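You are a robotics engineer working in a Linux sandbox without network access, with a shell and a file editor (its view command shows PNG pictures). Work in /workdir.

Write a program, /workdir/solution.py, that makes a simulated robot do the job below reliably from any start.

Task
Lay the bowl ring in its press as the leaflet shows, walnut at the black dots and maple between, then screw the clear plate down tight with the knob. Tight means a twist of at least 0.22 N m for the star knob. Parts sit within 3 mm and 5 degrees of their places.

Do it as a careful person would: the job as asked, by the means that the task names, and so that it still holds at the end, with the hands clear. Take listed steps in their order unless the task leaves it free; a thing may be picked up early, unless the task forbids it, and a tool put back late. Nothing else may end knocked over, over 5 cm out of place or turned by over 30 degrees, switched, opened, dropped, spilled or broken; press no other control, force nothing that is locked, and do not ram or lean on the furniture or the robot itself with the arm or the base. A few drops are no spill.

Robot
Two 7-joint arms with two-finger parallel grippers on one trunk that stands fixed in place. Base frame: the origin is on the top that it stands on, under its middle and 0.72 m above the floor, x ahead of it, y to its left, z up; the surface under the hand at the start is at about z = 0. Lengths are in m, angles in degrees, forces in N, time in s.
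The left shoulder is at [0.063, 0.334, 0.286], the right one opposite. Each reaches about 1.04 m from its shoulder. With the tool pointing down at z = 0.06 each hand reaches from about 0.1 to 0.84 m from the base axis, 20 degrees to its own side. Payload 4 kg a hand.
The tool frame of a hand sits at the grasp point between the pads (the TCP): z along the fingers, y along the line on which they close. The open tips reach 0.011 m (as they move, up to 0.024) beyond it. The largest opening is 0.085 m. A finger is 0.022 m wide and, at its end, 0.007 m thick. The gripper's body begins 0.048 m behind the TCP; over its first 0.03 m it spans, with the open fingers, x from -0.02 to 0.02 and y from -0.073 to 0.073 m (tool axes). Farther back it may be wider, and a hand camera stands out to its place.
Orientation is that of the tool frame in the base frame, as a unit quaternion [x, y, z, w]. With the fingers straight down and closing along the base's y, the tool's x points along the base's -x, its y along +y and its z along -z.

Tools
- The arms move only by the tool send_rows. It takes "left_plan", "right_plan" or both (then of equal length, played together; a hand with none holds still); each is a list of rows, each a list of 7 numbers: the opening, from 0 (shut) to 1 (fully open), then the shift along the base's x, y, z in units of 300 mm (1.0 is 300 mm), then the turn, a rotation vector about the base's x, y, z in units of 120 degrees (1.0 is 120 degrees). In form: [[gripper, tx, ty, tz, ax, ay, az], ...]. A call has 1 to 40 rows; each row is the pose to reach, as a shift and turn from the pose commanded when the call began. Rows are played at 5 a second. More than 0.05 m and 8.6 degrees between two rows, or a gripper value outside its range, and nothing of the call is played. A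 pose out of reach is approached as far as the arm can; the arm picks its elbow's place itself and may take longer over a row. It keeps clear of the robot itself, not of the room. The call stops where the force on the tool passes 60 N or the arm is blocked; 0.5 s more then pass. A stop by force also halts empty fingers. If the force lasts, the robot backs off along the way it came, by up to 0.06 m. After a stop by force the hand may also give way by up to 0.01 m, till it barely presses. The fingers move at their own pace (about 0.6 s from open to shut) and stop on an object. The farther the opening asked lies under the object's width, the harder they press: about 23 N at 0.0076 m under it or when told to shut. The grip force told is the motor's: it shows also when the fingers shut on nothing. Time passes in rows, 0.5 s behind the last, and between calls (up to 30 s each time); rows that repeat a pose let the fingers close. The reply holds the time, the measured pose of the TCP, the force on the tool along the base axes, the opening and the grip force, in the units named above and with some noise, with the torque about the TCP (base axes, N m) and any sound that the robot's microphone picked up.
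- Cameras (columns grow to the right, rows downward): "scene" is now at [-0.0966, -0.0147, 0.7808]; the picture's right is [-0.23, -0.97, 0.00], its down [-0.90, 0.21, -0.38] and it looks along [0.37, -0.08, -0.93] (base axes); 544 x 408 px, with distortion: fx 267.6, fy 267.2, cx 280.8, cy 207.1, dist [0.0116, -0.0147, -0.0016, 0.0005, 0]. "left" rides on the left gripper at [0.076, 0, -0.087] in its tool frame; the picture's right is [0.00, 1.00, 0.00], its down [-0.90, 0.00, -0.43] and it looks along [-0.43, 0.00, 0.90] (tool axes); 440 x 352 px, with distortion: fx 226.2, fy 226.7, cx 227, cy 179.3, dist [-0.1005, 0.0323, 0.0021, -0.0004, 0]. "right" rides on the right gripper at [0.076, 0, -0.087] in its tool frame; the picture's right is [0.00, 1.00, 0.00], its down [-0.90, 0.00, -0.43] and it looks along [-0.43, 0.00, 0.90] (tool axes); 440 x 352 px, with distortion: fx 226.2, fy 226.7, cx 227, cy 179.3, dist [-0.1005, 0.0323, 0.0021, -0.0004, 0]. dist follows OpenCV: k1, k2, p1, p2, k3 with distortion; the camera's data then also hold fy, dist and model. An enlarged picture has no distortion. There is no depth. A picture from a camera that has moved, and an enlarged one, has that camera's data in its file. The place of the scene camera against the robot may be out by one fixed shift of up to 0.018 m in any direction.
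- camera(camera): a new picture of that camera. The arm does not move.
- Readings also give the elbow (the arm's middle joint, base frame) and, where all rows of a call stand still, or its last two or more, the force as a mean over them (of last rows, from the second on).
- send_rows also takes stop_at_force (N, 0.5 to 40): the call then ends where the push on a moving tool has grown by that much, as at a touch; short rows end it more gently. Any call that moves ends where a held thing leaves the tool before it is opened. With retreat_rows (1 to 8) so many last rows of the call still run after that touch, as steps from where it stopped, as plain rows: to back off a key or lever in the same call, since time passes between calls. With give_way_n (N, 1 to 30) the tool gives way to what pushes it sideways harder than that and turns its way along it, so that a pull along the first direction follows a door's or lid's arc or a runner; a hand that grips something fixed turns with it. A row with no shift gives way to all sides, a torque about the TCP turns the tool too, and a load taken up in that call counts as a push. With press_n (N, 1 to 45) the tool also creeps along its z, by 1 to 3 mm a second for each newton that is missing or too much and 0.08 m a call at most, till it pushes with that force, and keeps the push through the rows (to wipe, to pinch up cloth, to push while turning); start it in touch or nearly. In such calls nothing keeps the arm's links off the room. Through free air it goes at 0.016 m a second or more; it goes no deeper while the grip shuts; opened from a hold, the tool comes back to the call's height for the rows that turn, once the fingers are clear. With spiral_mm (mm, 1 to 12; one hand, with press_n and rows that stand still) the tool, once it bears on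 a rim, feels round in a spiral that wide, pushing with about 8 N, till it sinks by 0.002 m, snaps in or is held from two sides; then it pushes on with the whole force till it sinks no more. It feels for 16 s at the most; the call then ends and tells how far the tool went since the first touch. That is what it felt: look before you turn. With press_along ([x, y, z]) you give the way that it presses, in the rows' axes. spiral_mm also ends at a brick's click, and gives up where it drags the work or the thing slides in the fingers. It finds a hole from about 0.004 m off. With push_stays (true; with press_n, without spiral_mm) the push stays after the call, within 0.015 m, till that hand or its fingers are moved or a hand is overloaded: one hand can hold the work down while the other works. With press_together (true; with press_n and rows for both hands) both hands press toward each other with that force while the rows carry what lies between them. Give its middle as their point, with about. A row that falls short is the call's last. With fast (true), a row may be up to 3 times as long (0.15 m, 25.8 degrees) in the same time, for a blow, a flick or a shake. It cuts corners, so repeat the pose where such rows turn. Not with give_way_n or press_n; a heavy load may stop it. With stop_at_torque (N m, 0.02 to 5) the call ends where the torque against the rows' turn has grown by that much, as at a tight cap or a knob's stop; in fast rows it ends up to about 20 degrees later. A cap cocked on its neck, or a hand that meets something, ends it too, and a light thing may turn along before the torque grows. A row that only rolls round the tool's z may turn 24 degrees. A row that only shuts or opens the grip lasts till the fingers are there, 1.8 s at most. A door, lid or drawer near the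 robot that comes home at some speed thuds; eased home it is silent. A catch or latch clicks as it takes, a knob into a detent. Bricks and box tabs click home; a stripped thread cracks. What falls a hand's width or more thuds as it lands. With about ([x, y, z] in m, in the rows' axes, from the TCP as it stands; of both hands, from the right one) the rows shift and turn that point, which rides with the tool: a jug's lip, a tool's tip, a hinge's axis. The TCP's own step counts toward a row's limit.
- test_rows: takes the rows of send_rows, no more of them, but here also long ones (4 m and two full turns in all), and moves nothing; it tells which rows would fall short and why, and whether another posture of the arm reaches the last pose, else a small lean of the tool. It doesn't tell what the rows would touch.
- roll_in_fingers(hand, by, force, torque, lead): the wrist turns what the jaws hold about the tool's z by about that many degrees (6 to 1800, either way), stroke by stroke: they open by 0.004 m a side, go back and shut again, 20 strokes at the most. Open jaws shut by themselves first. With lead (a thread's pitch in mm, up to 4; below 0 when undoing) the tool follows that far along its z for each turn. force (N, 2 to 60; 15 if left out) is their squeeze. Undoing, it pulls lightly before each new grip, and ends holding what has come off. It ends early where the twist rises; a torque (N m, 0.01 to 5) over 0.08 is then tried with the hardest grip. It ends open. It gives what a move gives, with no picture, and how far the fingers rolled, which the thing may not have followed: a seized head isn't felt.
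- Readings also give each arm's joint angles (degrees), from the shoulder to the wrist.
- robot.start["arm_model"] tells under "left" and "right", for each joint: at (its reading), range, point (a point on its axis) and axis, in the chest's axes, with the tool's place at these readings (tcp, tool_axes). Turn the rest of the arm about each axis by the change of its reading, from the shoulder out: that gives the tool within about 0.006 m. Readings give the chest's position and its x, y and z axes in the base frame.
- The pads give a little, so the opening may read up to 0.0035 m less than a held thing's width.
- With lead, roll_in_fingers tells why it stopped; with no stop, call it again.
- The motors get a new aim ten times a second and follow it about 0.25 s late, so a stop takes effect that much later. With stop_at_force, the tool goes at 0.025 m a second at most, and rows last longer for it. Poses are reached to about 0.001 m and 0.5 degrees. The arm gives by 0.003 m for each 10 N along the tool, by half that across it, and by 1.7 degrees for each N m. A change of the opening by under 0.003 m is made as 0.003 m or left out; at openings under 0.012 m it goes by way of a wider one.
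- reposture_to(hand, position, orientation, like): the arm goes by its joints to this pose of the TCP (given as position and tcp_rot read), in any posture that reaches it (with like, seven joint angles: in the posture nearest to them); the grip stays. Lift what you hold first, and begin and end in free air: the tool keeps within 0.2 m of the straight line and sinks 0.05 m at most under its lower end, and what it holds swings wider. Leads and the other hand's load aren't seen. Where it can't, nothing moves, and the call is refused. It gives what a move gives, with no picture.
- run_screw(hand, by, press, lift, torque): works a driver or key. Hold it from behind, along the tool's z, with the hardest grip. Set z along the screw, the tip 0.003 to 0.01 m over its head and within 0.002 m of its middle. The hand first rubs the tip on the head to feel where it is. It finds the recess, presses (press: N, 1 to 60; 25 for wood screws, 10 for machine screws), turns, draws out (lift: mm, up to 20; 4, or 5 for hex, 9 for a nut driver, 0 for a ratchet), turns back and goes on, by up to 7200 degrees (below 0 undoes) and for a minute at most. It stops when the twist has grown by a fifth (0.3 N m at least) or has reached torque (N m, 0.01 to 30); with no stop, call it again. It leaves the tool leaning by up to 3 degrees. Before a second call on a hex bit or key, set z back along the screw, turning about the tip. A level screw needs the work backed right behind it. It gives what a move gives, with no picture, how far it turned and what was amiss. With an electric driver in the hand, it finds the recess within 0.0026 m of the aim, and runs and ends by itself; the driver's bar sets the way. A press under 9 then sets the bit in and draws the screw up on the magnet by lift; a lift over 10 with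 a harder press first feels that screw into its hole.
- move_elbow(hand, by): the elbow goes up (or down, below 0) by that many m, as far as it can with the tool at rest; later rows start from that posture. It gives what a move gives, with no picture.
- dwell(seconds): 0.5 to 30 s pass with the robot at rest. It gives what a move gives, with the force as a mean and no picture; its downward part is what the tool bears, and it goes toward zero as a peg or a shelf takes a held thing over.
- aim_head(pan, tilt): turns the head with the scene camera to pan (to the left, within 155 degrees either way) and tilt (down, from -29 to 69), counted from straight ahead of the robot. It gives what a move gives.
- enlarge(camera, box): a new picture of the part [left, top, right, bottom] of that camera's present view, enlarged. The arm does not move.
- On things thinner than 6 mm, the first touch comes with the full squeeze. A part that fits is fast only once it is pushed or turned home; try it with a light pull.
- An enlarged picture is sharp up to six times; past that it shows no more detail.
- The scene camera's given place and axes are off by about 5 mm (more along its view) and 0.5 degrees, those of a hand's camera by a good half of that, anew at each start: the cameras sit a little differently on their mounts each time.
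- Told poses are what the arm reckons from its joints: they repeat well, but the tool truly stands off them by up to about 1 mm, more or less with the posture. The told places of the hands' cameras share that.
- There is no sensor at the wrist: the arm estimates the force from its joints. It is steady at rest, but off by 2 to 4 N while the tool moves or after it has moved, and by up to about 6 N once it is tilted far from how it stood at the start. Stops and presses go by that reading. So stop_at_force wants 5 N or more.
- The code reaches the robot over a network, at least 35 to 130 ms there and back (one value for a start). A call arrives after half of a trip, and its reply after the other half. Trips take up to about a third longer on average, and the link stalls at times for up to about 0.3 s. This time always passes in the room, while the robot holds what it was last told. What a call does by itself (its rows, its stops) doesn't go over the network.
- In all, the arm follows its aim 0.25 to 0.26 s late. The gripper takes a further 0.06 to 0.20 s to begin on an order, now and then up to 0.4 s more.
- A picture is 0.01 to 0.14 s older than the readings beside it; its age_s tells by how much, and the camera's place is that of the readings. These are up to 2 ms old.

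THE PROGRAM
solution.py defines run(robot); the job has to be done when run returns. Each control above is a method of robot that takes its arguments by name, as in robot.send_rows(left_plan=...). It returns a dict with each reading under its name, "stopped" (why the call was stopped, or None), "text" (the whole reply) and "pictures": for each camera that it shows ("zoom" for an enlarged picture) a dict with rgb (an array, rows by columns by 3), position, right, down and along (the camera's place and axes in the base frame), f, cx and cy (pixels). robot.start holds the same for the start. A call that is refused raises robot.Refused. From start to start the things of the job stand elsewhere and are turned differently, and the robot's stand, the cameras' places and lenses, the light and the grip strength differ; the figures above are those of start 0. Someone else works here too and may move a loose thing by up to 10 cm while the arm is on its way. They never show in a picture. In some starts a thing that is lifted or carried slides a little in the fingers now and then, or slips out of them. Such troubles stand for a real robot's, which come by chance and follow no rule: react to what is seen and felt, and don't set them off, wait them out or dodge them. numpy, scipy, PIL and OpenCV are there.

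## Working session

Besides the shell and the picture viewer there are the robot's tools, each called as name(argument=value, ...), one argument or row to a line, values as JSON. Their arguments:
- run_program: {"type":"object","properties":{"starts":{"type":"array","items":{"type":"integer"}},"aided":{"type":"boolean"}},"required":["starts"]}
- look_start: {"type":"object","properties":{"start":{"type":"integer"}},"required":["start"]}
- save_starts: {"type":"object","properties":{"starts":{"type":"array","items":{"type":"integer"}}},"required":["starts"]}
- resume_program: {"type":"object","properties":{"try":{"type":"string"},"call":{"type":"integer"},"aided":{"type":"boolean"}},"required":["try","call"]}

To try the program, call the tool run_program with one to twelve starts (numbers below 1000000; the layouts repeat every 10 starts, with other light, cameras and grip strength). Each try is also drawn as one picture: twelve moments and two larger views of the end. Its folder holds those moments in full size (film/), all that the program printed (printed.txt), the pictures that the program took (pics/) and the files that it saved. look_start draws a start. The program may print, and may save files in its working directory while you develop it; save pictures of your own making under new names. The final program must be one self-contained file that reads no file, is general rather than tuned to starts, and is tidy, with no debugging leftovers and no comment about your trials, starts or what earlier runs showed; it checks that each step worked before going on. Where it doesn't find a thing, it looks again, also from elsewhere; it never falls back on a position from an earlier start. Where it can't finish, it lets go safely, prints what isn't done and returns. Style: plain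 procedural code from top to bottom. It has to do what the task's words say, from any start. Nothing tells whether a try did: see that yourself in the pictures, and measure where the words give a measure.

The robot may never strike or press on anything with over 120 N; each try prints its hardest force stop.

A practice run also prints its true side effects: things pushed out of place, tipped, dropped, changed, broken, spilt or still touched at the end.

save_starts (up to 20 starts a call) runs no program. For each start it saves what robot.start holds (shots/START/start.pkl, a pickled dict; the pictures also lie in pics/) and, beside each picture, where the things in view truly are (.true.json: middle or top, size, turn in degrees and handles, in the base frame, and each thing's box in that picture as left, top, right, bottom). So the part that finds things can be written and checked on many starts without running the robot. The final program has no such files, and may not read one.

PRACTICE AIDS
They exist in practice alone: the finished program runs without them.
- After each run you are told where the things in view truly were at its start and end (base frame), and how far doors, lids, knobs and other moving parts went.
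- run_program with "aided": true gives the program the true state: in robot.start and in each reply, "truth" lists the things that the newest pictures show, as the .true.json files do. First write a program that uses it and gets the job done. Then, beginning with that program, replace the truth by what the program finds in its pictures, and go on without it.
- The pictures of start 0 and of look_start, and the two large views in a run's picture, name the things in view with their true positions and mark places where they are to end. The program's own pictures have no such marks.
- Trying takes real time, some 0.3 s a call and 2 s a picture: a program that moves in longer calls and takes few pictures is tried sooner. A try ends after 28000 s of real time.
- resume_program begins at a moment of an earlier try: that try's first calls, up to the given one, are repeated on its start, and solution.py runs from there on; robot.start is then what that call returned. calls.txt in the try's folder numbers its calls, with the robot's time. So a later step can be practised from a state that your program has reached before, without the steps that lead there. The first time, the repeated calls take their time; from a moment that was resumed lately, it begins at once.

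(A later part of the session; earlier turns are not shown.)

```bash
cd /workdir; ls; ls w w/src 2>/dev/null | head -100; ls src; wc -l src/*.py; md5sum solution.py w/final_045.py; cat w/build.sh
```

```text
__pycache__
pics
runs
shots
solution.py
src
start0
w
w:
__pycache__
a.png
body.py
build.sh
dev_041.py
ed.py
final.py
final_039.py
final_041.py
final_045.py
geo.pkl
geo.py
geo2.py
geo3.py
ih.py
kin.py
lib.py
lp.py
m0.png
m1.png
m2.png
mont.py
mvs.py
pr.sh
scans
scans.py
scans2
scans2.py
sol.py
sol_old.py
src_030
src_039
src_041
src_045
t1.py
t10.py
t11.py
t12.pkl
t12.py
t13.py
t14.py
t15.py
t16.py
t17.py
t18.py
t19.py
t2.py
t20.py
t21.py
t22.py
t23.pkl
t23.py
t24.py
t25.py
t26.py
t27.py
t28.py
t29.py
t3.py
t30.py
t31.py
t32.py
t33.py
t34.py
t35.py
t36.pkl
t36.py
t37.py
t38.py
t4.py
t5.py
t6.py
t7.py
t8.py
t9.py
a_head.py
b_arm.py
c_move.py
d_see.py
dev.py
e_parts.py
f_scan.py
f_survey.py
g_fetch.py
h_lay.py
i_clamp.py
j_main.py
x0.py
x1.py
x10.py
x11.py
x12.py
x13.py
x14.py
x15.py
x16.py
x2.py
x3.py
x4.py
x5.py
x6.py
x7.py
x8.py
x9.py
  111 src/a_head.py
  185 src/b_arm.py
   89 src/c_move.py
  194 src/d_see.py
   68 src/dev.py
  276 src/e_parts.py
  170 src/f_scan.py
  153 src/f_survey.py
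  290 src/g_fetch.py
   69 src/h_lay.py
  120 src/i_clamp.py
   86 src/j_main.py
    0 src/x0.py
   28 src/x1.py
   13 src/x10.py
   20 src/x11.py
   22 src/x12.py
   22 src/x13.py
   29 src/x14.py
   29 src/x15.py
   12 src/x16.py
   36 src/x2.py
   26 src/x3.py
   14 src/x4.py
   26 src/x5.py
   22 src/x6.py
   15 src/x7.py
   16 src/x8.py
   24 src/x9.py
 2165 total
0df01feea9945f8747b6506fc41f09bc  solution.py
0df01feea9945f8747b6506fc41f09bc  w/final_045.py
#!/bin/bash
# build.sh <main.py> : dev build;  build.sh final : the final file
cd /workdir; cat src/[a-k]_*.py > w/sol.py; grep -v '#DEV$' w/sol.py > w/final.py
if [ "$1" = final ]; then cp w/final.py solution.py; else cat w/sol.py $1 src/dev.py > solution.py; fi
python3 -m py_compile solution.py w/final.py
```

```bash
cd /workdir; cat src/a_head.py src/b_arm.py src/c_move.py
```

```text
"""Lay the segmented bowl ring in its press and screw the clear plate down.

Lengths are in metres, angles in degrees, forces in newtons. A pose is a pair
of a position and a rotation matrix in the base frame.
"""
from collections import Counter
from itertools import combinations, product
from types import SimpleNamespace

import cv2
import numpy as np
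from scipy.ndimage import gaussian_filter
from scipy.optimize import least_squares
from scipy.sparse.csgraph import dijkstra
from scipy.spatial.transform import Rotation

# The robot.
SIDE = {"left": 1, "right": -1}
OTHER = {"left": "right", "right": "left"}
SHOULDER = {hand: np.array([0.06, 0.33 * side, 0.2858]) for hand, side in SIDE.items()}
UPPER_ARM, FOREARM, WRIST_TO_TCP = 0.4208, 0.3144, 0.3095
JOINT_LOW = np.array([-165, -118, -165, 14, -165, -110, -165])
JOINT_HIGH = np.array([165, 118, 165, 141, 165, 110, 165])
# The posture of an arm that is out of the way, and how far to the side its hand then is.
PARKED, SPAN = np.array([-90, 10, 0, 103, 0, 67, 0.0]), 0.69
FULL_OPENING, SHUT = 0.085, 0.013
FINGER_TIP, FINGER_PLAY = 0.024, 0.0065
# Balls (x, y, z, radius) that cover the hand, in its tool frame, and the trunk.
HAND_BALLS = np.array(
    [[0, 0, z, 0.047] for z in (-0.26, -0.21, -0.16)]
    + [[0, 0, -0.11, 0.043], [0.076, 0, -0.095, 0.028], [-0.05, 0, -0.11, 0.033]]
    + [[0.055, y, -0.165, 0.033] for y in (-0.022, 0.022)]
    + [[0, y, -0.075, 0.032] for y in (-0.042, 0.042)]
    + [[0, y, -0.015, 0.022] for y in (-0.022, 0.022)]
    + [[0, y, 0.012, 0.014] for y in (-0.02, 0.02)])
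TRUNK_BALLS = np.array(
    [[0, 0, 0.015, 0.053], [0.045, 0, 0.065, 0.037], [-0.045, 0, 0.09, 0.04],
     [-0.09, 0, 0.11, 0.048], [-0.13, 0, 0.85, 0.13]]
    + [[0.042 - 0.26 * z, 0, z, 0.028] for z in np.arange(0.1, 0.76, 0.04)])

# The bench.
BENCH_HALF_WIDTH, BENCH_DEPTH = 0.58, 0.86
LEAFLET_HALF_WIDTH, LEAFLET_HEIGHT, LEAFLET_DEPTH, LEAFLET_LEAN = 0.21, 0.265, 0.195, 28.7
SHELF_DEPTH, SHELF_UNDERSIDE = 0.155, 0.55
# The least heights at which the tool travels and at which a held part is carried.
HOVER, CARRY = 0.125, 0.098
PITCHES = (0, 13, 26, 39, 52)
# Thresholds on the tints, against the blue top, of wood and brass and of red plastic.
WARM, RED = 0.44, 0.25
# How well the edges of a part's shape have to fit a picture.
GOOD_FIT, POOR_FIT = 0.53, 0.45

# The press.
BOARD_HALF, BOARD_TOP, FENCE_TOP, ROD_TOP = 0.095, 0.018, 0.025, 0.074
DOT_CIRCLE, DOT_RADIUS, SLOT_CIRCLE = 0.072, 0.0044, 0.04975
RING_TOP, PLATE_TOP, BOSS_TOP = 0.04, 0.05, 0.068
# How far outside its slot a segment is first put down.
OVER_FENCE = 0.005
SCAN_HALF, SCAN_HEIGHT = 0.125, 0.1
KNOB_WIDTH, THREAD_PITCH_MM = 0.043, 1.25
# In N m: the 0.22 that count as tight, and a margin for the error of the arm's estimate.
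TIGHTEN_TO = 0.22 + 0.18
WOODS, LIGHT_KINDS = ("walnut", "maple"), ("maple", "plate")
CLUTTER_CELL, BENCH_CELL = 0.002, 0.005
MISHAPS_PER_STEP = 15
NO_POINTS, NO_BALLS = np.zeros((0, 3)), np.zeros((0, 4))


class Trouble(Exception):
    """A step did not work."""


class NoWay(Trouble):
    """The robot could not begin what was asked."""


# ---------------------------------------------------------------- geometry

def turn(axes, angles):
    return Rotation.from_euler(axes, angles, degrees=True).as_matrix()


def level(heading):
    """Horizontal unit vector."""
    return np.array([np.cos(np.radians(heading)), np.sin(np.radians(heading)), 0.0])


def heading_of(vector):
    return np.degrees(np.arctan2(vector[1], vector[0]))


def wrap(angle, period=360):
    return (angle + period / 2) % period - period / 2


def up(height):
    return np.array([0.0, 0.0, height])


def apart(one, other):
    """Distance as seen from above."""
    return np.linalg.norm((one - other)[..., :2], axis=-1)


def tool_axes(closing, pitch=0):
    """Fingers that close along a direction and point down, or lean so that the camera rises."""
    down = closing[2] * closing - up(1)
    down /= np.linalg.norm(down)
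    return np.c_[np.cross(closing, down), closing, down] @ turn("Y", pitch)


# ---------------------------------------------------------------- arm planning

def arm_chain(hand, joints):
    """Elbow, wrist, TCP and tool axes for each row of joint angles."""
    q = np.atleast_2d(joints) * np.array([-1, 0, 1, 0, 1, 0, 1]) * SIDE[hand]
    q[:, 1::2] = np.atleast_2d(joints)[:, 1::2]
    q[:, 6] += 180
    axes = turn("ZY", q[:, :2])
    elbow = SHOULDER[hand] + UPPER_ARM * axes[:, :, 2]
    axes = axes @ turn("ZY", q[:, 2:4])
    wrist = elbow + FOREARM * axes[:, :, 2]
    axes = axes @ turn("ZYZ", q[:, 4:])
    return elbow, wrist, wrist + WRIST_TO_TCP * axes[:, :, 2], axes


def solve_arm(hand, position, axes, swivel):
    """Joint angles for a tool pose, the elbow swung aside by swivel; None out of reach."""
    reach = position - WRIST_TO_TCP * axes[:, 2] - SHOULDER[hand]
    length = np.linalg.norm(reach)
    if not 0.24 < length < UPPER_ARM + FOREARM:
        return None
    line = reach / length
    over = up(1) - line[2] * line
    over /= np.linalg.norm(over)
    out = level(swivel)[0] * over + level(swivel)[1] * np.cross(over, line)
    part = (UPPER_ARM ** 2 - FOREARM ** 2 + length ** 2) / (2 * length)
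    upper = part * line + np.sqrt(UPPER_ARM ** 2 - part ** 2) * out
    frame, q = np.eye(3), []
    for link, near in ((upper, heading_of(reach)), (reach - upper, 0), (axes[:, 2], 0)):
        link = frame.T @ link
        twist, bend = heading_of(link), heading_of([link[2], np.hypot(link[0], link[1])])
        if abs(wrap(twist - near)) > 90:
            twist, bend = wrap(twist + 180), -bend
        q += [twist, bend]
        frame = frame @ turn("ZY", [twist, bend])
    q = np.array(q + [heading_of(-frame.T @ axes[:, 0])])
    q[::2] *= SIDE[hand] * np.array([-1, 1, 1, 1])
    return q if np.all((q > JOINT_LOW) & (q < JOINT_HIGH)) else None


def column_balls(hand):
    return np.array([[*SHOULDER[hand][:2], z, 0.05 if z < 0.25 else 0.065]
                     for z in np.linspace(0.03, 0.286, 8)])


def arm_balls(hand, joints, tool_balls):
    """Centres and radii of balls that cover the moving links; the hand's come last."""
    elbow, wrist, tcp, axes = arm_chain(hand, joints)
    links = [SHOULDER[hand] + t * (elbow - SHOULDER[hand]) for t in np.linspace(0.2, 1, 7)]
    links += [elbow + t * (wrist - elbow) for t in np.linspace(0.2, 1, 5)]
    tool = tcp[:, None] + np.einsum("nij,kj->nki", axes, tool_balls[:, :3])
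    radii = [0.052] * 6 + [0.065] + [0.047] * 4 + [0.056] + list(tool_balls[:, 3])
    return np.concatenate([np.stack(links, 1), tool], 1), np.array(radii)


def ball_gap(centres, radii, balls):
    gaps = np.linalg.norm(centres[:, :, None] - balls[:, :3], axis=3) - balls[:, 3]
    return (gaps.min(2) - radii).min(1)


def clearance(job, hand, joints, other_joints=None):
    """Least distance of the arm from the room and the rest of the robot, for each posture."""
    tool_balls = np.vstack([HAND_BALLS, job.load])
    centres, radii = arm_balls(hand, joints, tool_balls)
    other = OTHER[hand]
    if other_joints is None:
        other_joints = job.reading[other + "_joint angles"]
    theirs, their_radii = arm_balls(other, other_joints, HAND_BALLS)
    robot = np.vstack([TRUNK_BALLS, column_balls(other), np.c_[theirs[0], their_radii]])
    rod = np.array([[*job.press[:2], ROD_TOP - 0.005, 0.005], [*job.press[:2], PLATE_TOP, 0.02]])
    tool = np.arange(len(radii) - len(tool_balls), len(radii))
    body = tool[tool_balls[:, 2] < -0.05]
    floor = np.where(np.abs(centres - job.press)[..., :2].max(2) < BOARD_HALF + 0.01, RING_TOP, 0)
    gaps = [ball_gap(centres, radii, robot),
            ball_gap(centres[:, tool], radii[tool], column_balls(hand)),
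            ball_gap(centres[:, body], radii[body] - 0.012, rod[:1 + job.plate_on]),
            (centres[..., 2] - radii - floor)[:, body].min(1)]
    z = centres[..., 2]
    to_wall = (job.wall.middle - centres) @ job.wall.normal
    room = np.minimum(to_wall, np.maximum(to_wall - SHELF_DEPTH, SHELF_UNDERSIDE - z))
    offset = centres - job.leaflet.middle
    behind = offset @ job.leaflet.normal
    aside = np.abs(offset @ np.cross(up(1), job.leaflet.normal))
    face = z * level(LEAFLET_LEAN)[1] - behind * level(LEAFLET_LEAN)[0]
    leaflet = np.max([face, z - LEAFLET_HEIGHT, aside - job.leaflet.half_width,
                      behind - LEAFLET_DEPTH], axis=0)
    gaps.append((np.minimum(room, leaflet) - radii).min(1))
    return np.min(gaps, axis=0)


def best_posture(job, hand, positions, axes):
    """A near posture that serves for all positions, and its cost.

    The elbow should be high, the arm well clear of everything and the wrist not bent backward.
    Reaching round behind the trunk is a last resort.
    """
    best = (None, np.inf)
    for swivel in (0, -12, 12, -25, 25, -40, 40, -55, 55):
        cost = abs(swivel) / 25
        if cost >= best[1]:
            break
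        joints = [solve_arm(hand, position, axes, swivel) for position in np.atleast_2d(positions)]
        if all(q is not None for q in joints) and np.ptp(joints, axis=0).max() < 45:
            gap = clearance(job, hand, np.array(joints), PARKED).min()
            cost += 150 * max(0, 0.025 - gap) + 4 * (joints[0][5] < 10) + 10 * (joints[0][0] > 120)
            cost += np.abs(joints[0] - job.reading[hand + "_joint angles"]).max() / 300
            if gap > 0.004 and cost < best[1]:
                best = (joints[0], cost)
    return best


def leg_is_clear(job, hand, start, end, margin, floor):
    """Whether the straight way between two postures, joint by joint, is free."""
    steps = np.linspace(0, 1, 3 + int(np.abs(end - start).max() / 2.5))[:, None]
    joints = start + steps * (end - start)
    _, _, tcp, axes = arm_chain(hand, joints)
    load = tcp[:, 2:] + axes[:, 2] @ job.load[:, :3].T - job.load[:, 3]
    bow = np.linalg.norm(tcp - tcp[0] - steps * (tcp[-1] - tcp[0]), axis=1).max()
    lowest = max(floor, min(tcp[0, 2], tcp[-1, 2]) - 0.035)
    if bow > 0.13 or tcp[:, 2].min() < lowest or np.any(load < 0.04):
        return False
    gaps = clearance(job, hand, joints)
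    away = np.minimum(steps, 1 - steps)[:, 0] * np.abs(end - start).max()
    return bool(np.all(gaps >= np.minimum(0.015, margin + away * 0.0005)))


def random_waypoint(job, hand, start, goal):
    """A posture that unfolds from either end, or one with the tool down somewhere on the way.

    That way runs either straight or in an arc round the shoulder.
    """
    random = job.random
    share = random.choice([0, 1, random.random()])
    if random.random() < 0.25:
        q = (start, goal)[round(share)] + random.normal(0, 8, 7)
        q[1] -= random.uniform(0, 30)
        q[3:6] += random.random(3) * (PARKED - q)[3:6]
        return np.clip(q, JOINT_LOW + 3, JOINT_HIGH - 3)
    ends = arm_chain(hand, np.array([start, goal]))[2]
    position = ends[0] + share * (ends[1] - ends[0]) + random.normal(0, 0.1, 3)
    if random.random() < 0.4:
        swing = start[0] + share * (goal[0] - start[0]) + random.normal(0, 25)
        position = SHOULDER[hand] + random.uniform(0.2, 0.55) * level(-SIDE[hand] * swing)
    position[1:] = np.clip(position[1], -SPAN, SPAN), random.uniform(HOVER + 0.012, 0.3)
    axes = tool_axes(level(heading_of(position - SHOULDER[hand]) - 90))
    q = solve_arm(hand, position, axes, random.normal(0, 22))
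    if q is not None:
        q[6] = start[6] + random.random() * (goal[6] - start[6])
    return q


def plan_route(job, hand, goal, roundabout):
    """Postures that lead from the present one to the goal, found on a random road map."""
    nodes = [np.array(job.reading[hand + "_joint angles"], float), goal]
    ends = arm_chain(hand, np.array(nodes))[2]
    margin = min(0.015, clearance(job, hand, np.array(nodes)).min() - 0.004)
    floor = min(HOVER + 0.012, ends[:, 2].min()) - 0.01
    checked = {(0, 1): False} if roundabout else {}
    for count in (2, 30, 70, 140):
        while len(nodes) < count:
            q = random_waypoint(job, hand, *nodes[:2])
            if q is not None and clearance(job, hand, q)[0] > 0.02:
                if arm_chain(hand, q)[2][0, 2] > HOVER + 0.012:
                    nodes.append(q)
        steps = np.abs(np.array(nodes)[:, None] - np.array(nodes))
        costs = steps.max(2) + 0.2 * steps.sum(2) + 15
        while True:
            for (i, j), clear in checked.items():
                if not clear:
                    costs[i, j] = costs[j, i] = 0
            before = dijkstra(costs, indices=1, return_predecessors=True)[1]
            if before[0] < 0:
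                break
            path = [0]
            while path[-1] != 1:
                path.append(int(before[path[-1]]))
            legs = list(zip(path, path[1:]))
            for i, j in legs:
                if (i, j) not in checked:
                    checked[i, j] = leg_is_clear(job, hand, nodes[i], nodes[j], margin, floor)
            if all(checked[leg] for leg in legs):
                return [nodes[i] for i in path[1:]]
    raise NoWay(f"the {hand} arm has no clear way")


# ---------------------------------------------------------------- moving

def tool_pose(job, hand):
    return (np.array(job.reading[hand + "_position"]),
            Rotation.from_quat(job.reading[hand + "_tcp_rot"]).as_matrix())


def call(job, control, **arguments):
    try:
        return getattr(job.robot, control)(**arguments)
    except job.robot.Refused as refusal:
        raise NoWay(f"{control} was refused: {refusal}")


def command(job, hand, control, aim=None, **arguments):
    """Call a control that moves a hand; keep the readings and the pose that it now aims at."""
    if control != "send_rows":
        arguments["hand"] = hand
    reply = call(job, control, **arguments)
    job.reading.update(reply)
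    stopped = reply["stopped"]
    job.aim[hand] = tool_pose(job, hand) if aim is None or stopped else aim
    guarded = any(key.startswith(("stop_at", "press_n", "torque")) for key in arguments)
    if stopped and ("left the tool" in stopped or not guarded):
        raise Trouble(stopped)
    return reply


def travel(job, hand, goal):
    """Go through free air to a posture; where the arm refuses a way, look for another."""
    if goal is None:
        raise Trouble(f"the {hand} arm cannot reach there")
    for attempt in range(5):
        try:
            for q in plan_route(job, hand, goal, roundabout=attempt > 0):
                (position,), (axes,) = arm_chain(hand, q)[2:]
                command(job, hand, "reposture_to", (position, axes), position=position.tolist(),
                        orientation=Rotation.from_matrix(axes).as_quat().tolist(), like=q.tolist())
            return
        except NoWay:
            continue
    raise Trouble(f"the {hand} arm has no clear way")


def play(job, hand, shifts, twists, aim=None, **options):
    """Play rows of shifts and turns from the commanded pose."""
    opening = np.full(len(shifts), job.opening[hand] / FULL_OPENING)
    options[hand + "_plan"] = np.c_[opening, shifts / 0.3, twists / 120].tolist()
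    return command(job, hand, "send_rows", aim, **options)


def move(job, hand, position, axes=None, rest=0, **options):
    """Move the tool in a straight line."""
    start, start_axes = job.aim[hand]
    axes = start_axes if axes is None else axes
    shift = position - start
    twist = Rotation.from_matrix(axes @ start_axes.T).as_rotvec(degrees=True)
    count = int(max(np.linalg.norm(shift) / 0.02, np.linalg.norm(twist) / 6) + 1)
    shares = np.minimum(np.arange(1, count + rest + 1) / count, 1)[:, None]
    reply = play(job, hand, shares * shift, shares * twist, (position, axes), **options)
    if reply["stopped"] and shift.any():
        share = (job.aim[hand][0] - start) @ shift / (shift @ shift)
        job.aim[hand] = (start + share * shift, axes)
    return reply


def set_opening(job, hand, width):
    job.opening[hand] = width
    move(job, hand, job.aim[hand][0], rest=2)
    return job.reading[hand + "_width"]


def park(job, hand):
    """Swing an arm out to its side, away from the work."""
    if np.abs(job.reading[hand + "_joint angles"] - PARKED).max() > 10:
        travel(job, hand, PARKED)


def posture_over(job, hand, point, height, pitches=(0, 20, 40), headings=range(0, 360, 30)):
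    """A near and easy posture with the tool aimed at a point from that far above, or None."""
    best = (None, np.inf)
    for pitch, heading in product(pitches, headings):
        if pitch / 8 < best[1]:
            axes = tool_axes(level(heading), pitch)
            q, cost = best_posture(job, hand, point - height * axes[:, 2], axes)
            best = min(best, (q, cost + pitch / 8), key=lambda option: option[1])
    return best[0]
```

```bash
cd /workdir; cat src/g_fetch.py src/h_lay.py
```

```text
# ---------------------------------------------------------------- fetching a part

def grips_of(part):
    """Directions along which the jaws can close, the widths met, and how poor each grip is."""
    x, y, z = part.axes.T
    if part.kind in WOODS:
        grips = [(x, 0.028, 0), (y, 0.052, 3), (z, 0.022, 0)]
    else:
        width = KNOB_WIDTH if part.kind == "knob" else 0.036
        step = 60 if part.kind == "knob" and not is_level(part) else 15
        grips = [(part.axes @ level(a), width, 0) for a in range(0, 180, step)]
    return [(sign * closing, width, flaw) for closing, width, flaw in grips for sign in (1, -1)
            if abs(closing[2]) < 0.65]


def fit_grasp(job, grasp):
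    """Work out the tool's pose, shifted or raised to keep the fingers clear, and its drawback.

    Fingers that are to lean in the press grip higher up, to pass the fence and the neighbours.
    From end to end a segment is taken by its corners, as the slanted faces would slip away.
    """
    part, closing, width = grasp.part, grasp.closing, grasp.width
    axes, aside = tool_axes(closing, grasp.pitch), np.cross(closing, up(1))
    slant = axes[:, 2] * [1, 1, 0] * grasp.direct
    by_corners = part.kind in WOODS and abs(closing @ part.axes[:, 1]) > 0.9
    reach = 0.012 if part.kind in WOODS and not by_corners else 0.005
    shifts = np.array(list(product(np.linspace(-reach, reach, 5), (-0.0045, 0, 0.0045))))
    positions = (part.position - (FINGER_TIP - shape_of(part.kind).depth) * axes[:, 2]
                 + 0.006 * slant + up(0.008 * np.linalg.norm(slant))
                 + 0.013 * by_corners * part.axes[:, 0] + shifts @ np.array([aside, closing]))
    fingers = np.array([[x, side * (width / 2 + FINGER_PLAY + out), FINGER_TIP - back]
                        for x in np.linspace(-0.011, 0.011, 5) for side in (1, -1)
                        for out, back in ((0, 0), (0.004, 0), (0.008, 0), (0.013, 0.014),
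                                          (0.02, 0.03))])
    fingers = positions[:, None] + fingers @ axes.T
    rises = np.maximum(known_heights(job, fingers) + 0.0015 - fingers[..., 2], 0).max(1)
    if part.kind == "plate":
        rises = np.maximum(rises, 0.011 * np.linalg.norm(np.cross(axes[:, 2], part.axes[:, 2])))
    offsets = np.abs((part.clutter - part.position) @ np.c_[aside, closing] - shifts[:, None])
    in_the_way = np.all(np.abs(offsets - [0, width / 2 + 0.01]) < [0.012, 0.006], axis=2)
    crowding = in_the_way.sum(1) * CLUTTER_CELL ** 2 / (0.024 * 0.012)
    drawbacks = 800 * rises + 8 * np.sqrt(crowding) + np.abs(shifts) @ [200, 300]
    best = drawbacks.argmin()
    grasp.tool, grasp.drawback = (positions[best] + up(rises[best]), axes), drawbacks[best]
    grasp.direct &= rises[best] < 0.002 and shifts[best, 0] == 0


def lies_plainly(job, part):
    """Whether a part stands upright on the bench, and not on the edge of the press."""
    foot = placed(shape_of(part.kind).foot, (part.position, part.axes))
    return is_level(part) and foot[:, 2].min() < 0.002 and not covered(
        foot, polygon(np.sqrt(2) * BOARD_HALF, 4, 45), press_pose(job), -0.003).any()


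def seating_pose(job, slot, part, tool):
    """The tool's pose when a segment that it holds like that sits in a slot."""
    place, seated = slot_pose(job, slot)
    change = seated @ part.axes.T
    return place + change @ (tool[0] - part.position), change @ tool[1]


def posture_over_slot(job, slot, position, axes):
    """The best posture from which the tool can come down on the fence and into a slot."""
    beside = position + OVER_FENCE * slot_pose(job, slot)[1][:, 0]
    return best_posture(job, job.main, [beside * [1, 1, 0] + up(HOVER), beside], axes)


def least_lean(job, slot):
    """How far the hand has to lean along the ring to get past the robot's own body to a slot."""
    place, seated = slot_pose(job, slot)
    for lean, sign, side in product(PITCHES, (1, -1), (1, -1)):
        axes = tool_axes(sign * seated[:, 0], side * lean)
        if posture_over_slot(job, slot, place - FINGER_TIP * axes[:, 2], axes)[0] is not None:
            return lean
    raise Trouble("a place in the press is out of reach")


def rightings(grasp):
    """Turns that level a held part as far as the tool can lean, the fullest first.

    Each comes with the tilt that it leaves.
    """
    top, tool = grasp.part.axes[:, 2], grasp.tool[1]
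    options = []
    for top in (top, -top) if grasp.part.kind in WOODS else (top,):
        tilt = np.degrees(np.arccos(np.clip(top[2], -1, 1)))
        hinge = np.cross(top, up(1)) if abs(top[2]) < 0.99 else -tool[:, 1]
        for left in np.arange(0, tilt + 1, 5):
            change = Rotation.from_rotvec((tilt - left) * hinge / np.linalg.norm(hinge), True)
            camera_side, _, fingers = change.apply(tool.T)
            if fingers[2] < -level(56)[0] and camera_side[2] > -level(49)[1]:
                options.append((left, change.as_matrix()))
    options.sort(key=lambda option: option[0])
    return options[:2] + options[4::4]


def plan_grasp(job, part, slot=None):
    """The cheapest grasp of a part. A direct one lets the main hand take it to its place."""
    best, lean = SimpleNamespace(cost=np.inf), 0 if slot is None else least_lean(job, slot)
    for pitch, hand, (closing, width, flaw) in product(
            sorted({*PITCHES, -lean}, key=abs), (job.main, OTHER[job.main]), grips_of(part)):
        cost = abs(pitch) / 10 + flaw + 6 * abs(closing[2]) + 0.5 * job.random.random()
        if cost + 7 * (hand != job.main) >= best.cost:
            continue
        direct = hand == job.main and abs(pitch) == lean and not flaw and lies_plainly(job, part)
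        grasp = SimpleNamespace(part=part, hand=hand, closing=closing, width=width, pitch=pitch,
                                direct=direct)
        fit_grasp(job, grasp)
        (position, axes), end = grasp.tool, None
        if grasp.direct and slot is not None:
            end, strain = posture_over_slot(job, slot, *seating_pose(job, slot, part, grasp.tool))
            grasp.direct = end is not None
            cost += strain if grasp.direct else 0
        cost += grasp.drawback + (6 + lean / 4) * (not grasp.direct) + (hand != job.main)
        cost += 5 * sum(apart(position, old) < 0.02 and np.trace(axes.T @ old_axes) > 2.85
                        for old, old_axes in job.failed_grasps)
        if not is_level(part):
            cost += max(0, min((left for left, _ in rightings(grasp)), default=180) - 35) / 3
        if cost >= best.cost or grasp.drawback > 25:
            continue
        hover = position + (max(0.07, HOVER - position[2]) / axes[2, 2]) * axes[:, 2]
        grasp.posture, strain = best_posture(job, hand, [hover, position], axes)
        grasp.cost = cost + strain
        if end is not None and grasp.posture is not None:
            grasp.cost += np.abs(end - grasp.posture).max() / 150
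        best = min(best, grasp, key=lambda option: option.cost)
    if np.isinf(best.cost):
        job.doubtful.append(part.position)
        raise Trouble(f"the {part.kind} lies out of reach")
    print("grasp", part.kind, best.hand, best.pitch, best.closing.round(2), best.width, best.direct, round(best.drawback, 1), round(best.cost, 1))  #DEV
    return best


def holds(job):
    hand = job.held.hand
    return job.reading[hand + "_grip_force"] > 8 and job.reading[hand + "_width"] > SHUT + 0.003


def look_again(job, grasp):
    """From over a part, see exactly how it lies, and fit the grasp to that."""
    old = grasp.part
    parts = look_at(job, grasp.hand, old.position)
    for part in parts:
        remember(job, part)
    if not parts:
        job.doubtful.append(old.position)
        raise Trouble(f"the {old.kind} is no longer there")
    part = parts[0]
    closings = [closing for closing, width, _ in grips_of(part) if width == grasp.width]
    closing = max(closings, key=lambda closing: closing @ grasp.closing, default=np.zeros(3))
    if (part.kind != old.kind or closing @ grasp.closing < 0.8
            or abs(part.axes[:, 2] @ old.axes[:, 2]) < 0.9 or is_level(part) != is_level(old)):
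        raise Trouble(f"the {old.kind} lies differently now")
    bearable = grasp.drawback + 3
    grasp.part, grasp.closing = part, closing
    grasp.direct &= lies_plainly(job, part)
    fit_grasp(job, grasp)
    if grasp.drawback > bearable:
        raise Trouble(f"the {old.kind} needs another grip")
    job.seen = [other for other in job.seen if other is not part]


def comes_free(job):
    """Pull lightly at the held part; gives whether it rises."""
    hand = job.held.hand
    before = job.reading[hand + "_position"][2]
    move(job, hand, job.aim[hand][0] + up(0.012), rest=2, stop_at_force=14)
    return job.reading[hand + "_position"][2] > before + 0.004


def lift(job):
    """Raise the held part clear of the press. One that is stuck is left where it is."""
    hand, part, (position, _) = job.held.hand, job.held.part, job.held.tool
    foot = placed(shape_of(part.kind).foot, (part.position, part.axes))
    height = max(HOVER, CARRY + position[2] - foot[:, 2].min())
    if job.aim[hand][0][2] < height - 0.012 and not comes_free(job):
        job.knob_on |= part.kind == "knob" and job.plate_on
        let_go(job)
        raise Trouble(f"the {part.kind} is stuck")
    move(job, hand, job.aim[hand][0] + up(max(0, height - job.aim[hand][0][2])))
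    if not holds(job):
        raise Trouble(f"the {part.kind} did not come along")


def take(job, grasp, look=True):
    """Go over a part, grip it and lift it."""
    hand = grasp.hand
    job.failed_grasps.append(grasp.tool)
    park(job, OTHER[hand])
    set_opening(job, hand, grasp.width + 2 * FINGER_PLAY)
    travel(job, hand, grasp.posture)
    if look:
        look_again(job, grasp)
    part, (position, axes) = grasp.part, grasp.tool
    move(job, hand, position - (0.026 if look else 0.05) * axes[:, 2], axes)
    if move(job, hand, position, stop_at_force=8)["stopped"]:
        grasp.direct &= np.linalg.norm(position - job.aim[hand][0]) < 0.002
        move(job, hand, job.aim[hand][0] - 0.001 * axes[:, 2])
    job.held, grasp.tool = grasp, job.aim[hand]
    position = grasp.tool[0]
    grasp.direct &= abs(set_opening(job, hand, SHUT) - grasp.width + 0.001) < 0.003
    if not holds(job):
        let_go(job)
        raise Trouble(f"the {part.kind} was not between the fingers")
    part.position = part.position - (part.position - position) @ axes[:, 1] * axes[:, 1]
    foot = placed(shape_of(part.kind).foot, (part.position, part.axes))
    job.load = np.c_[(foot - position) @ axes, np.full(len(foot), 0.01)]
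    lift(job)
    job.failed_grasps.clear()


def back_off(job, hand):
    """Draw the fingers back along their length, then rise to a safe height."""
    position, axes = job.aim[hand]
    if position[2] < HOVER - 0.005:
        if axes[2, 2] > -0.995:
            position = position - 0.035 * axes[:, 2]
            move(job, hand, position)
        move(job, hand, position + up(max(0, HOVER - position[2])))


def let_go(job, gap=0.012):
    hand = job.held.hand
    job.held, job.load = None, NO_BALLS
    set_opening(job, hand, min(job.reading[hand + "_width"] + gap, FULL_OPENING))
    back_off(job, hand)


def free_places(job, part):
    """Bare places on the bench that suit the main hand, the nearest to a part first."""
    spots, grid = scan_bench(job, "scene"), job.bench
    bare = job.bare & (np.abs(grid - job.press).max(2) > BOARD_HALF) & (grid[..., 0] > 0.05)
    for other in spots + job.seen:
        bare &= apart(grid, other.position) > shape_of(other.kind).radius
    bare = cv2.morphologyEx(np.uint8(bare), cv2.MORPH_CLOSE, disc(3))
    room = cv2.distanceTransform(np.pad(bare, 1), cv2.DIST_L2, 5)[1:-1, 1:-1] * BENCH_CELL
    reach = apart(grid, SHOULDER[job.main])
    good = (room > shape_of(part.kind).radius + 0.025) & (reach > 0.3) & (reach < 0.68)
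    places = grid[::4, ::4][good[::4, ::4]]
    return places[np.argsort(np.linalg.norm(places - part.position, axis=1))]


def plan_set_down(job):
    """For a bare place: the arm's posture over it, the tool's position and the part there."""
    hand, part, (tool_position, tool) = job.held.hand, job.held.part, job.held.tool
    places = free_places(job, part)
    for _, righting in rightings(job.held):
        best = (np.inf,)
        for place in places[:30].tolist() + places[30::4].tolist():
            distance = 10 * np.linalg.norm(place - part.position)
            if distance > best[0]:
                break
            for heading in range(0, 360, 40):
                change = turn("Z", heading) @ righting
                there = SimpleNamespace(kind=part.kind, axes=change @ part.axes, clutter=NO_POINTS)
                there.position = place + up(rest_height(part.kind, there.axes))
                position = there.position + change @ (tool_position - part.position)
                q, strain = best_posture(job, hand, [position + up(CARRY), position], change @ tool)
                cost = distance + strain + 0.5 * job.random.random()
                if cost < best[0]:
                    best = (cost, q, position, there)
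        if np.isfinite(best[0]):
            return best[1:]
    raise Trouble(f"there is no room to put the {part.kind} down")


def set_aside(job):
    """Put the held part down where the main hand can take it well."""
    hand = job.held.hand
    q, position, part = plan_set_down(job)
    print("   set aside at", part.position.round(3), part.axes[2].round(2))  #DEV
    travel(job, hand, q)
    move(job, hand, position + up(0.02))
    move(job, hand, position - up(0.008), stop_at_force=6)
    let_go(job, 0.012 if is_level(part) else 0.024)
    if is_level(part):
        remember(job, part)


def fetch(job, kind, slot=None):
    """Get a part of a kind into the main hand, held upright."""
    for _ in range(4):
        grasp = plan_grasp(job, find_part(job, kind), slot)
        take(job, grasp)
        if grasp.direct:
            return
        set_aside(job)
    raise Trouble(f"no good grip on the {kind} was found")


# ---------------------------------------------------------------- laying the ring

def lower(job, place, height):
    """Go down over a place till the held part bears on something; gives the tool's height."""
    move(job, job.main, place * [1, 1, 0] + up(height), stop_at_force=8)
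    return job.reading[job.main + "_position"][2]


def wiggle(job, seated, size):
    """Press lightly and circle ever less widely, so that a segment slips off the chamfers."""
    position, axes = job.aim[job.main]
    angles = np.radians(np.arange(1, 21) * 45)[:, None]
    sizes = size * np.clip(np.linspace(1.8, 0, 20), 0, 1)[:, None]
    shifts = sizes * (np.sin(angles) * seated[:, 1] + 0.6 * np.cos(angles) * seated[:, 0])
    play(job, job.main, shifts, np.zeros_like(shifts), press_n=8, press_along=[0, 0, -1])
    height = job.reading[job.main + "_position"][2]
    job.aim[job.main] = (position * [1, 1, 0] + up(height - 0.002), axes)
    return height


def lay_segment(job, slot):
    """Rest a segment on the fence, where the gap is wider, slide it inward and seat it."""
    kind, hand = WOODS[slot % 2], job.main
    fetch(job, kind, slot)
    seated = slot_pose(job, slot)[1]
    seat, axes = seating_pose(job, slot, job.held.part, job.held.tool)
    beside = seat + OVER_FENCE * seated[:, 0]
    travel(job, hand, posture_over_slot(job, slot, seat, axes)[0])
    move(job, hand, beside + up(0.033), axes)
    on_fence = lower(job, beside, seat[2] + 0.001)
    print("   fence", round(on_fence - seat[2], 4))  #DEV
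    if not 0.003 < on_fence - seat[2] < 0.017:
        raise Trouble(f"the {kind} did not come down on the fence")
    move(job, hand, seat * [1, 1, 0] + up(on_fence + 0.001))
    lower(job, seat, on_fence - 0.012)
    for size in (0.0015, 0.003):
        depth = on_fence - wiggle(job, seated, size)
        print("   depth", round(depth, 4))  #DEV
        if depth > FENCE_TOP - BOARD_TOP - 0.002:
            break
    else:
        raise Trouble(f"the {kind} did not go into its place")
    move(job, hand, job.aim[hand][0] + up(0.002))
    let_go(job, 0.006)
    job.laid.add(slot)


def inspect_press(job):
    """See what sits right in the press, and take off a part that lies astray on it."""
    scan = compare_views(view_all_round(job, job.press), job.press)
    stray = find_stray(job, scan, "plate") if job.plate_astray else None
    job.plate_astray = stray is not None
    if stray is None and not job.plate_on:
        job.laid = {slot for slot in range(8) if slot_content(job, scan, slot) == WOODS[slot % 2]}
    if stray is None and (job.plate_on or len(job.laid) < 8):
        stray = find_stray(job, scan, "knob" if job.plate_on else "maple")
    if job.plate_astray and apart(stray.position, job.press) < 0.004:
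        travel(job, job.main, over_rod(job, HOVER))
        if is_down(job, "plate"):
            stray, job.plate_on, job.plate_astray = None, True, False
    job.in_doubt = stray is not None
    if job.in_doubt:
        job.missed.append(stray.position)
        take(job, plan_grasp(job, stray), look=False)
        job.missed.clear()
        set_aside(job)
        raise Trouble(f"the {stray.kind} lay astray on the press")
```

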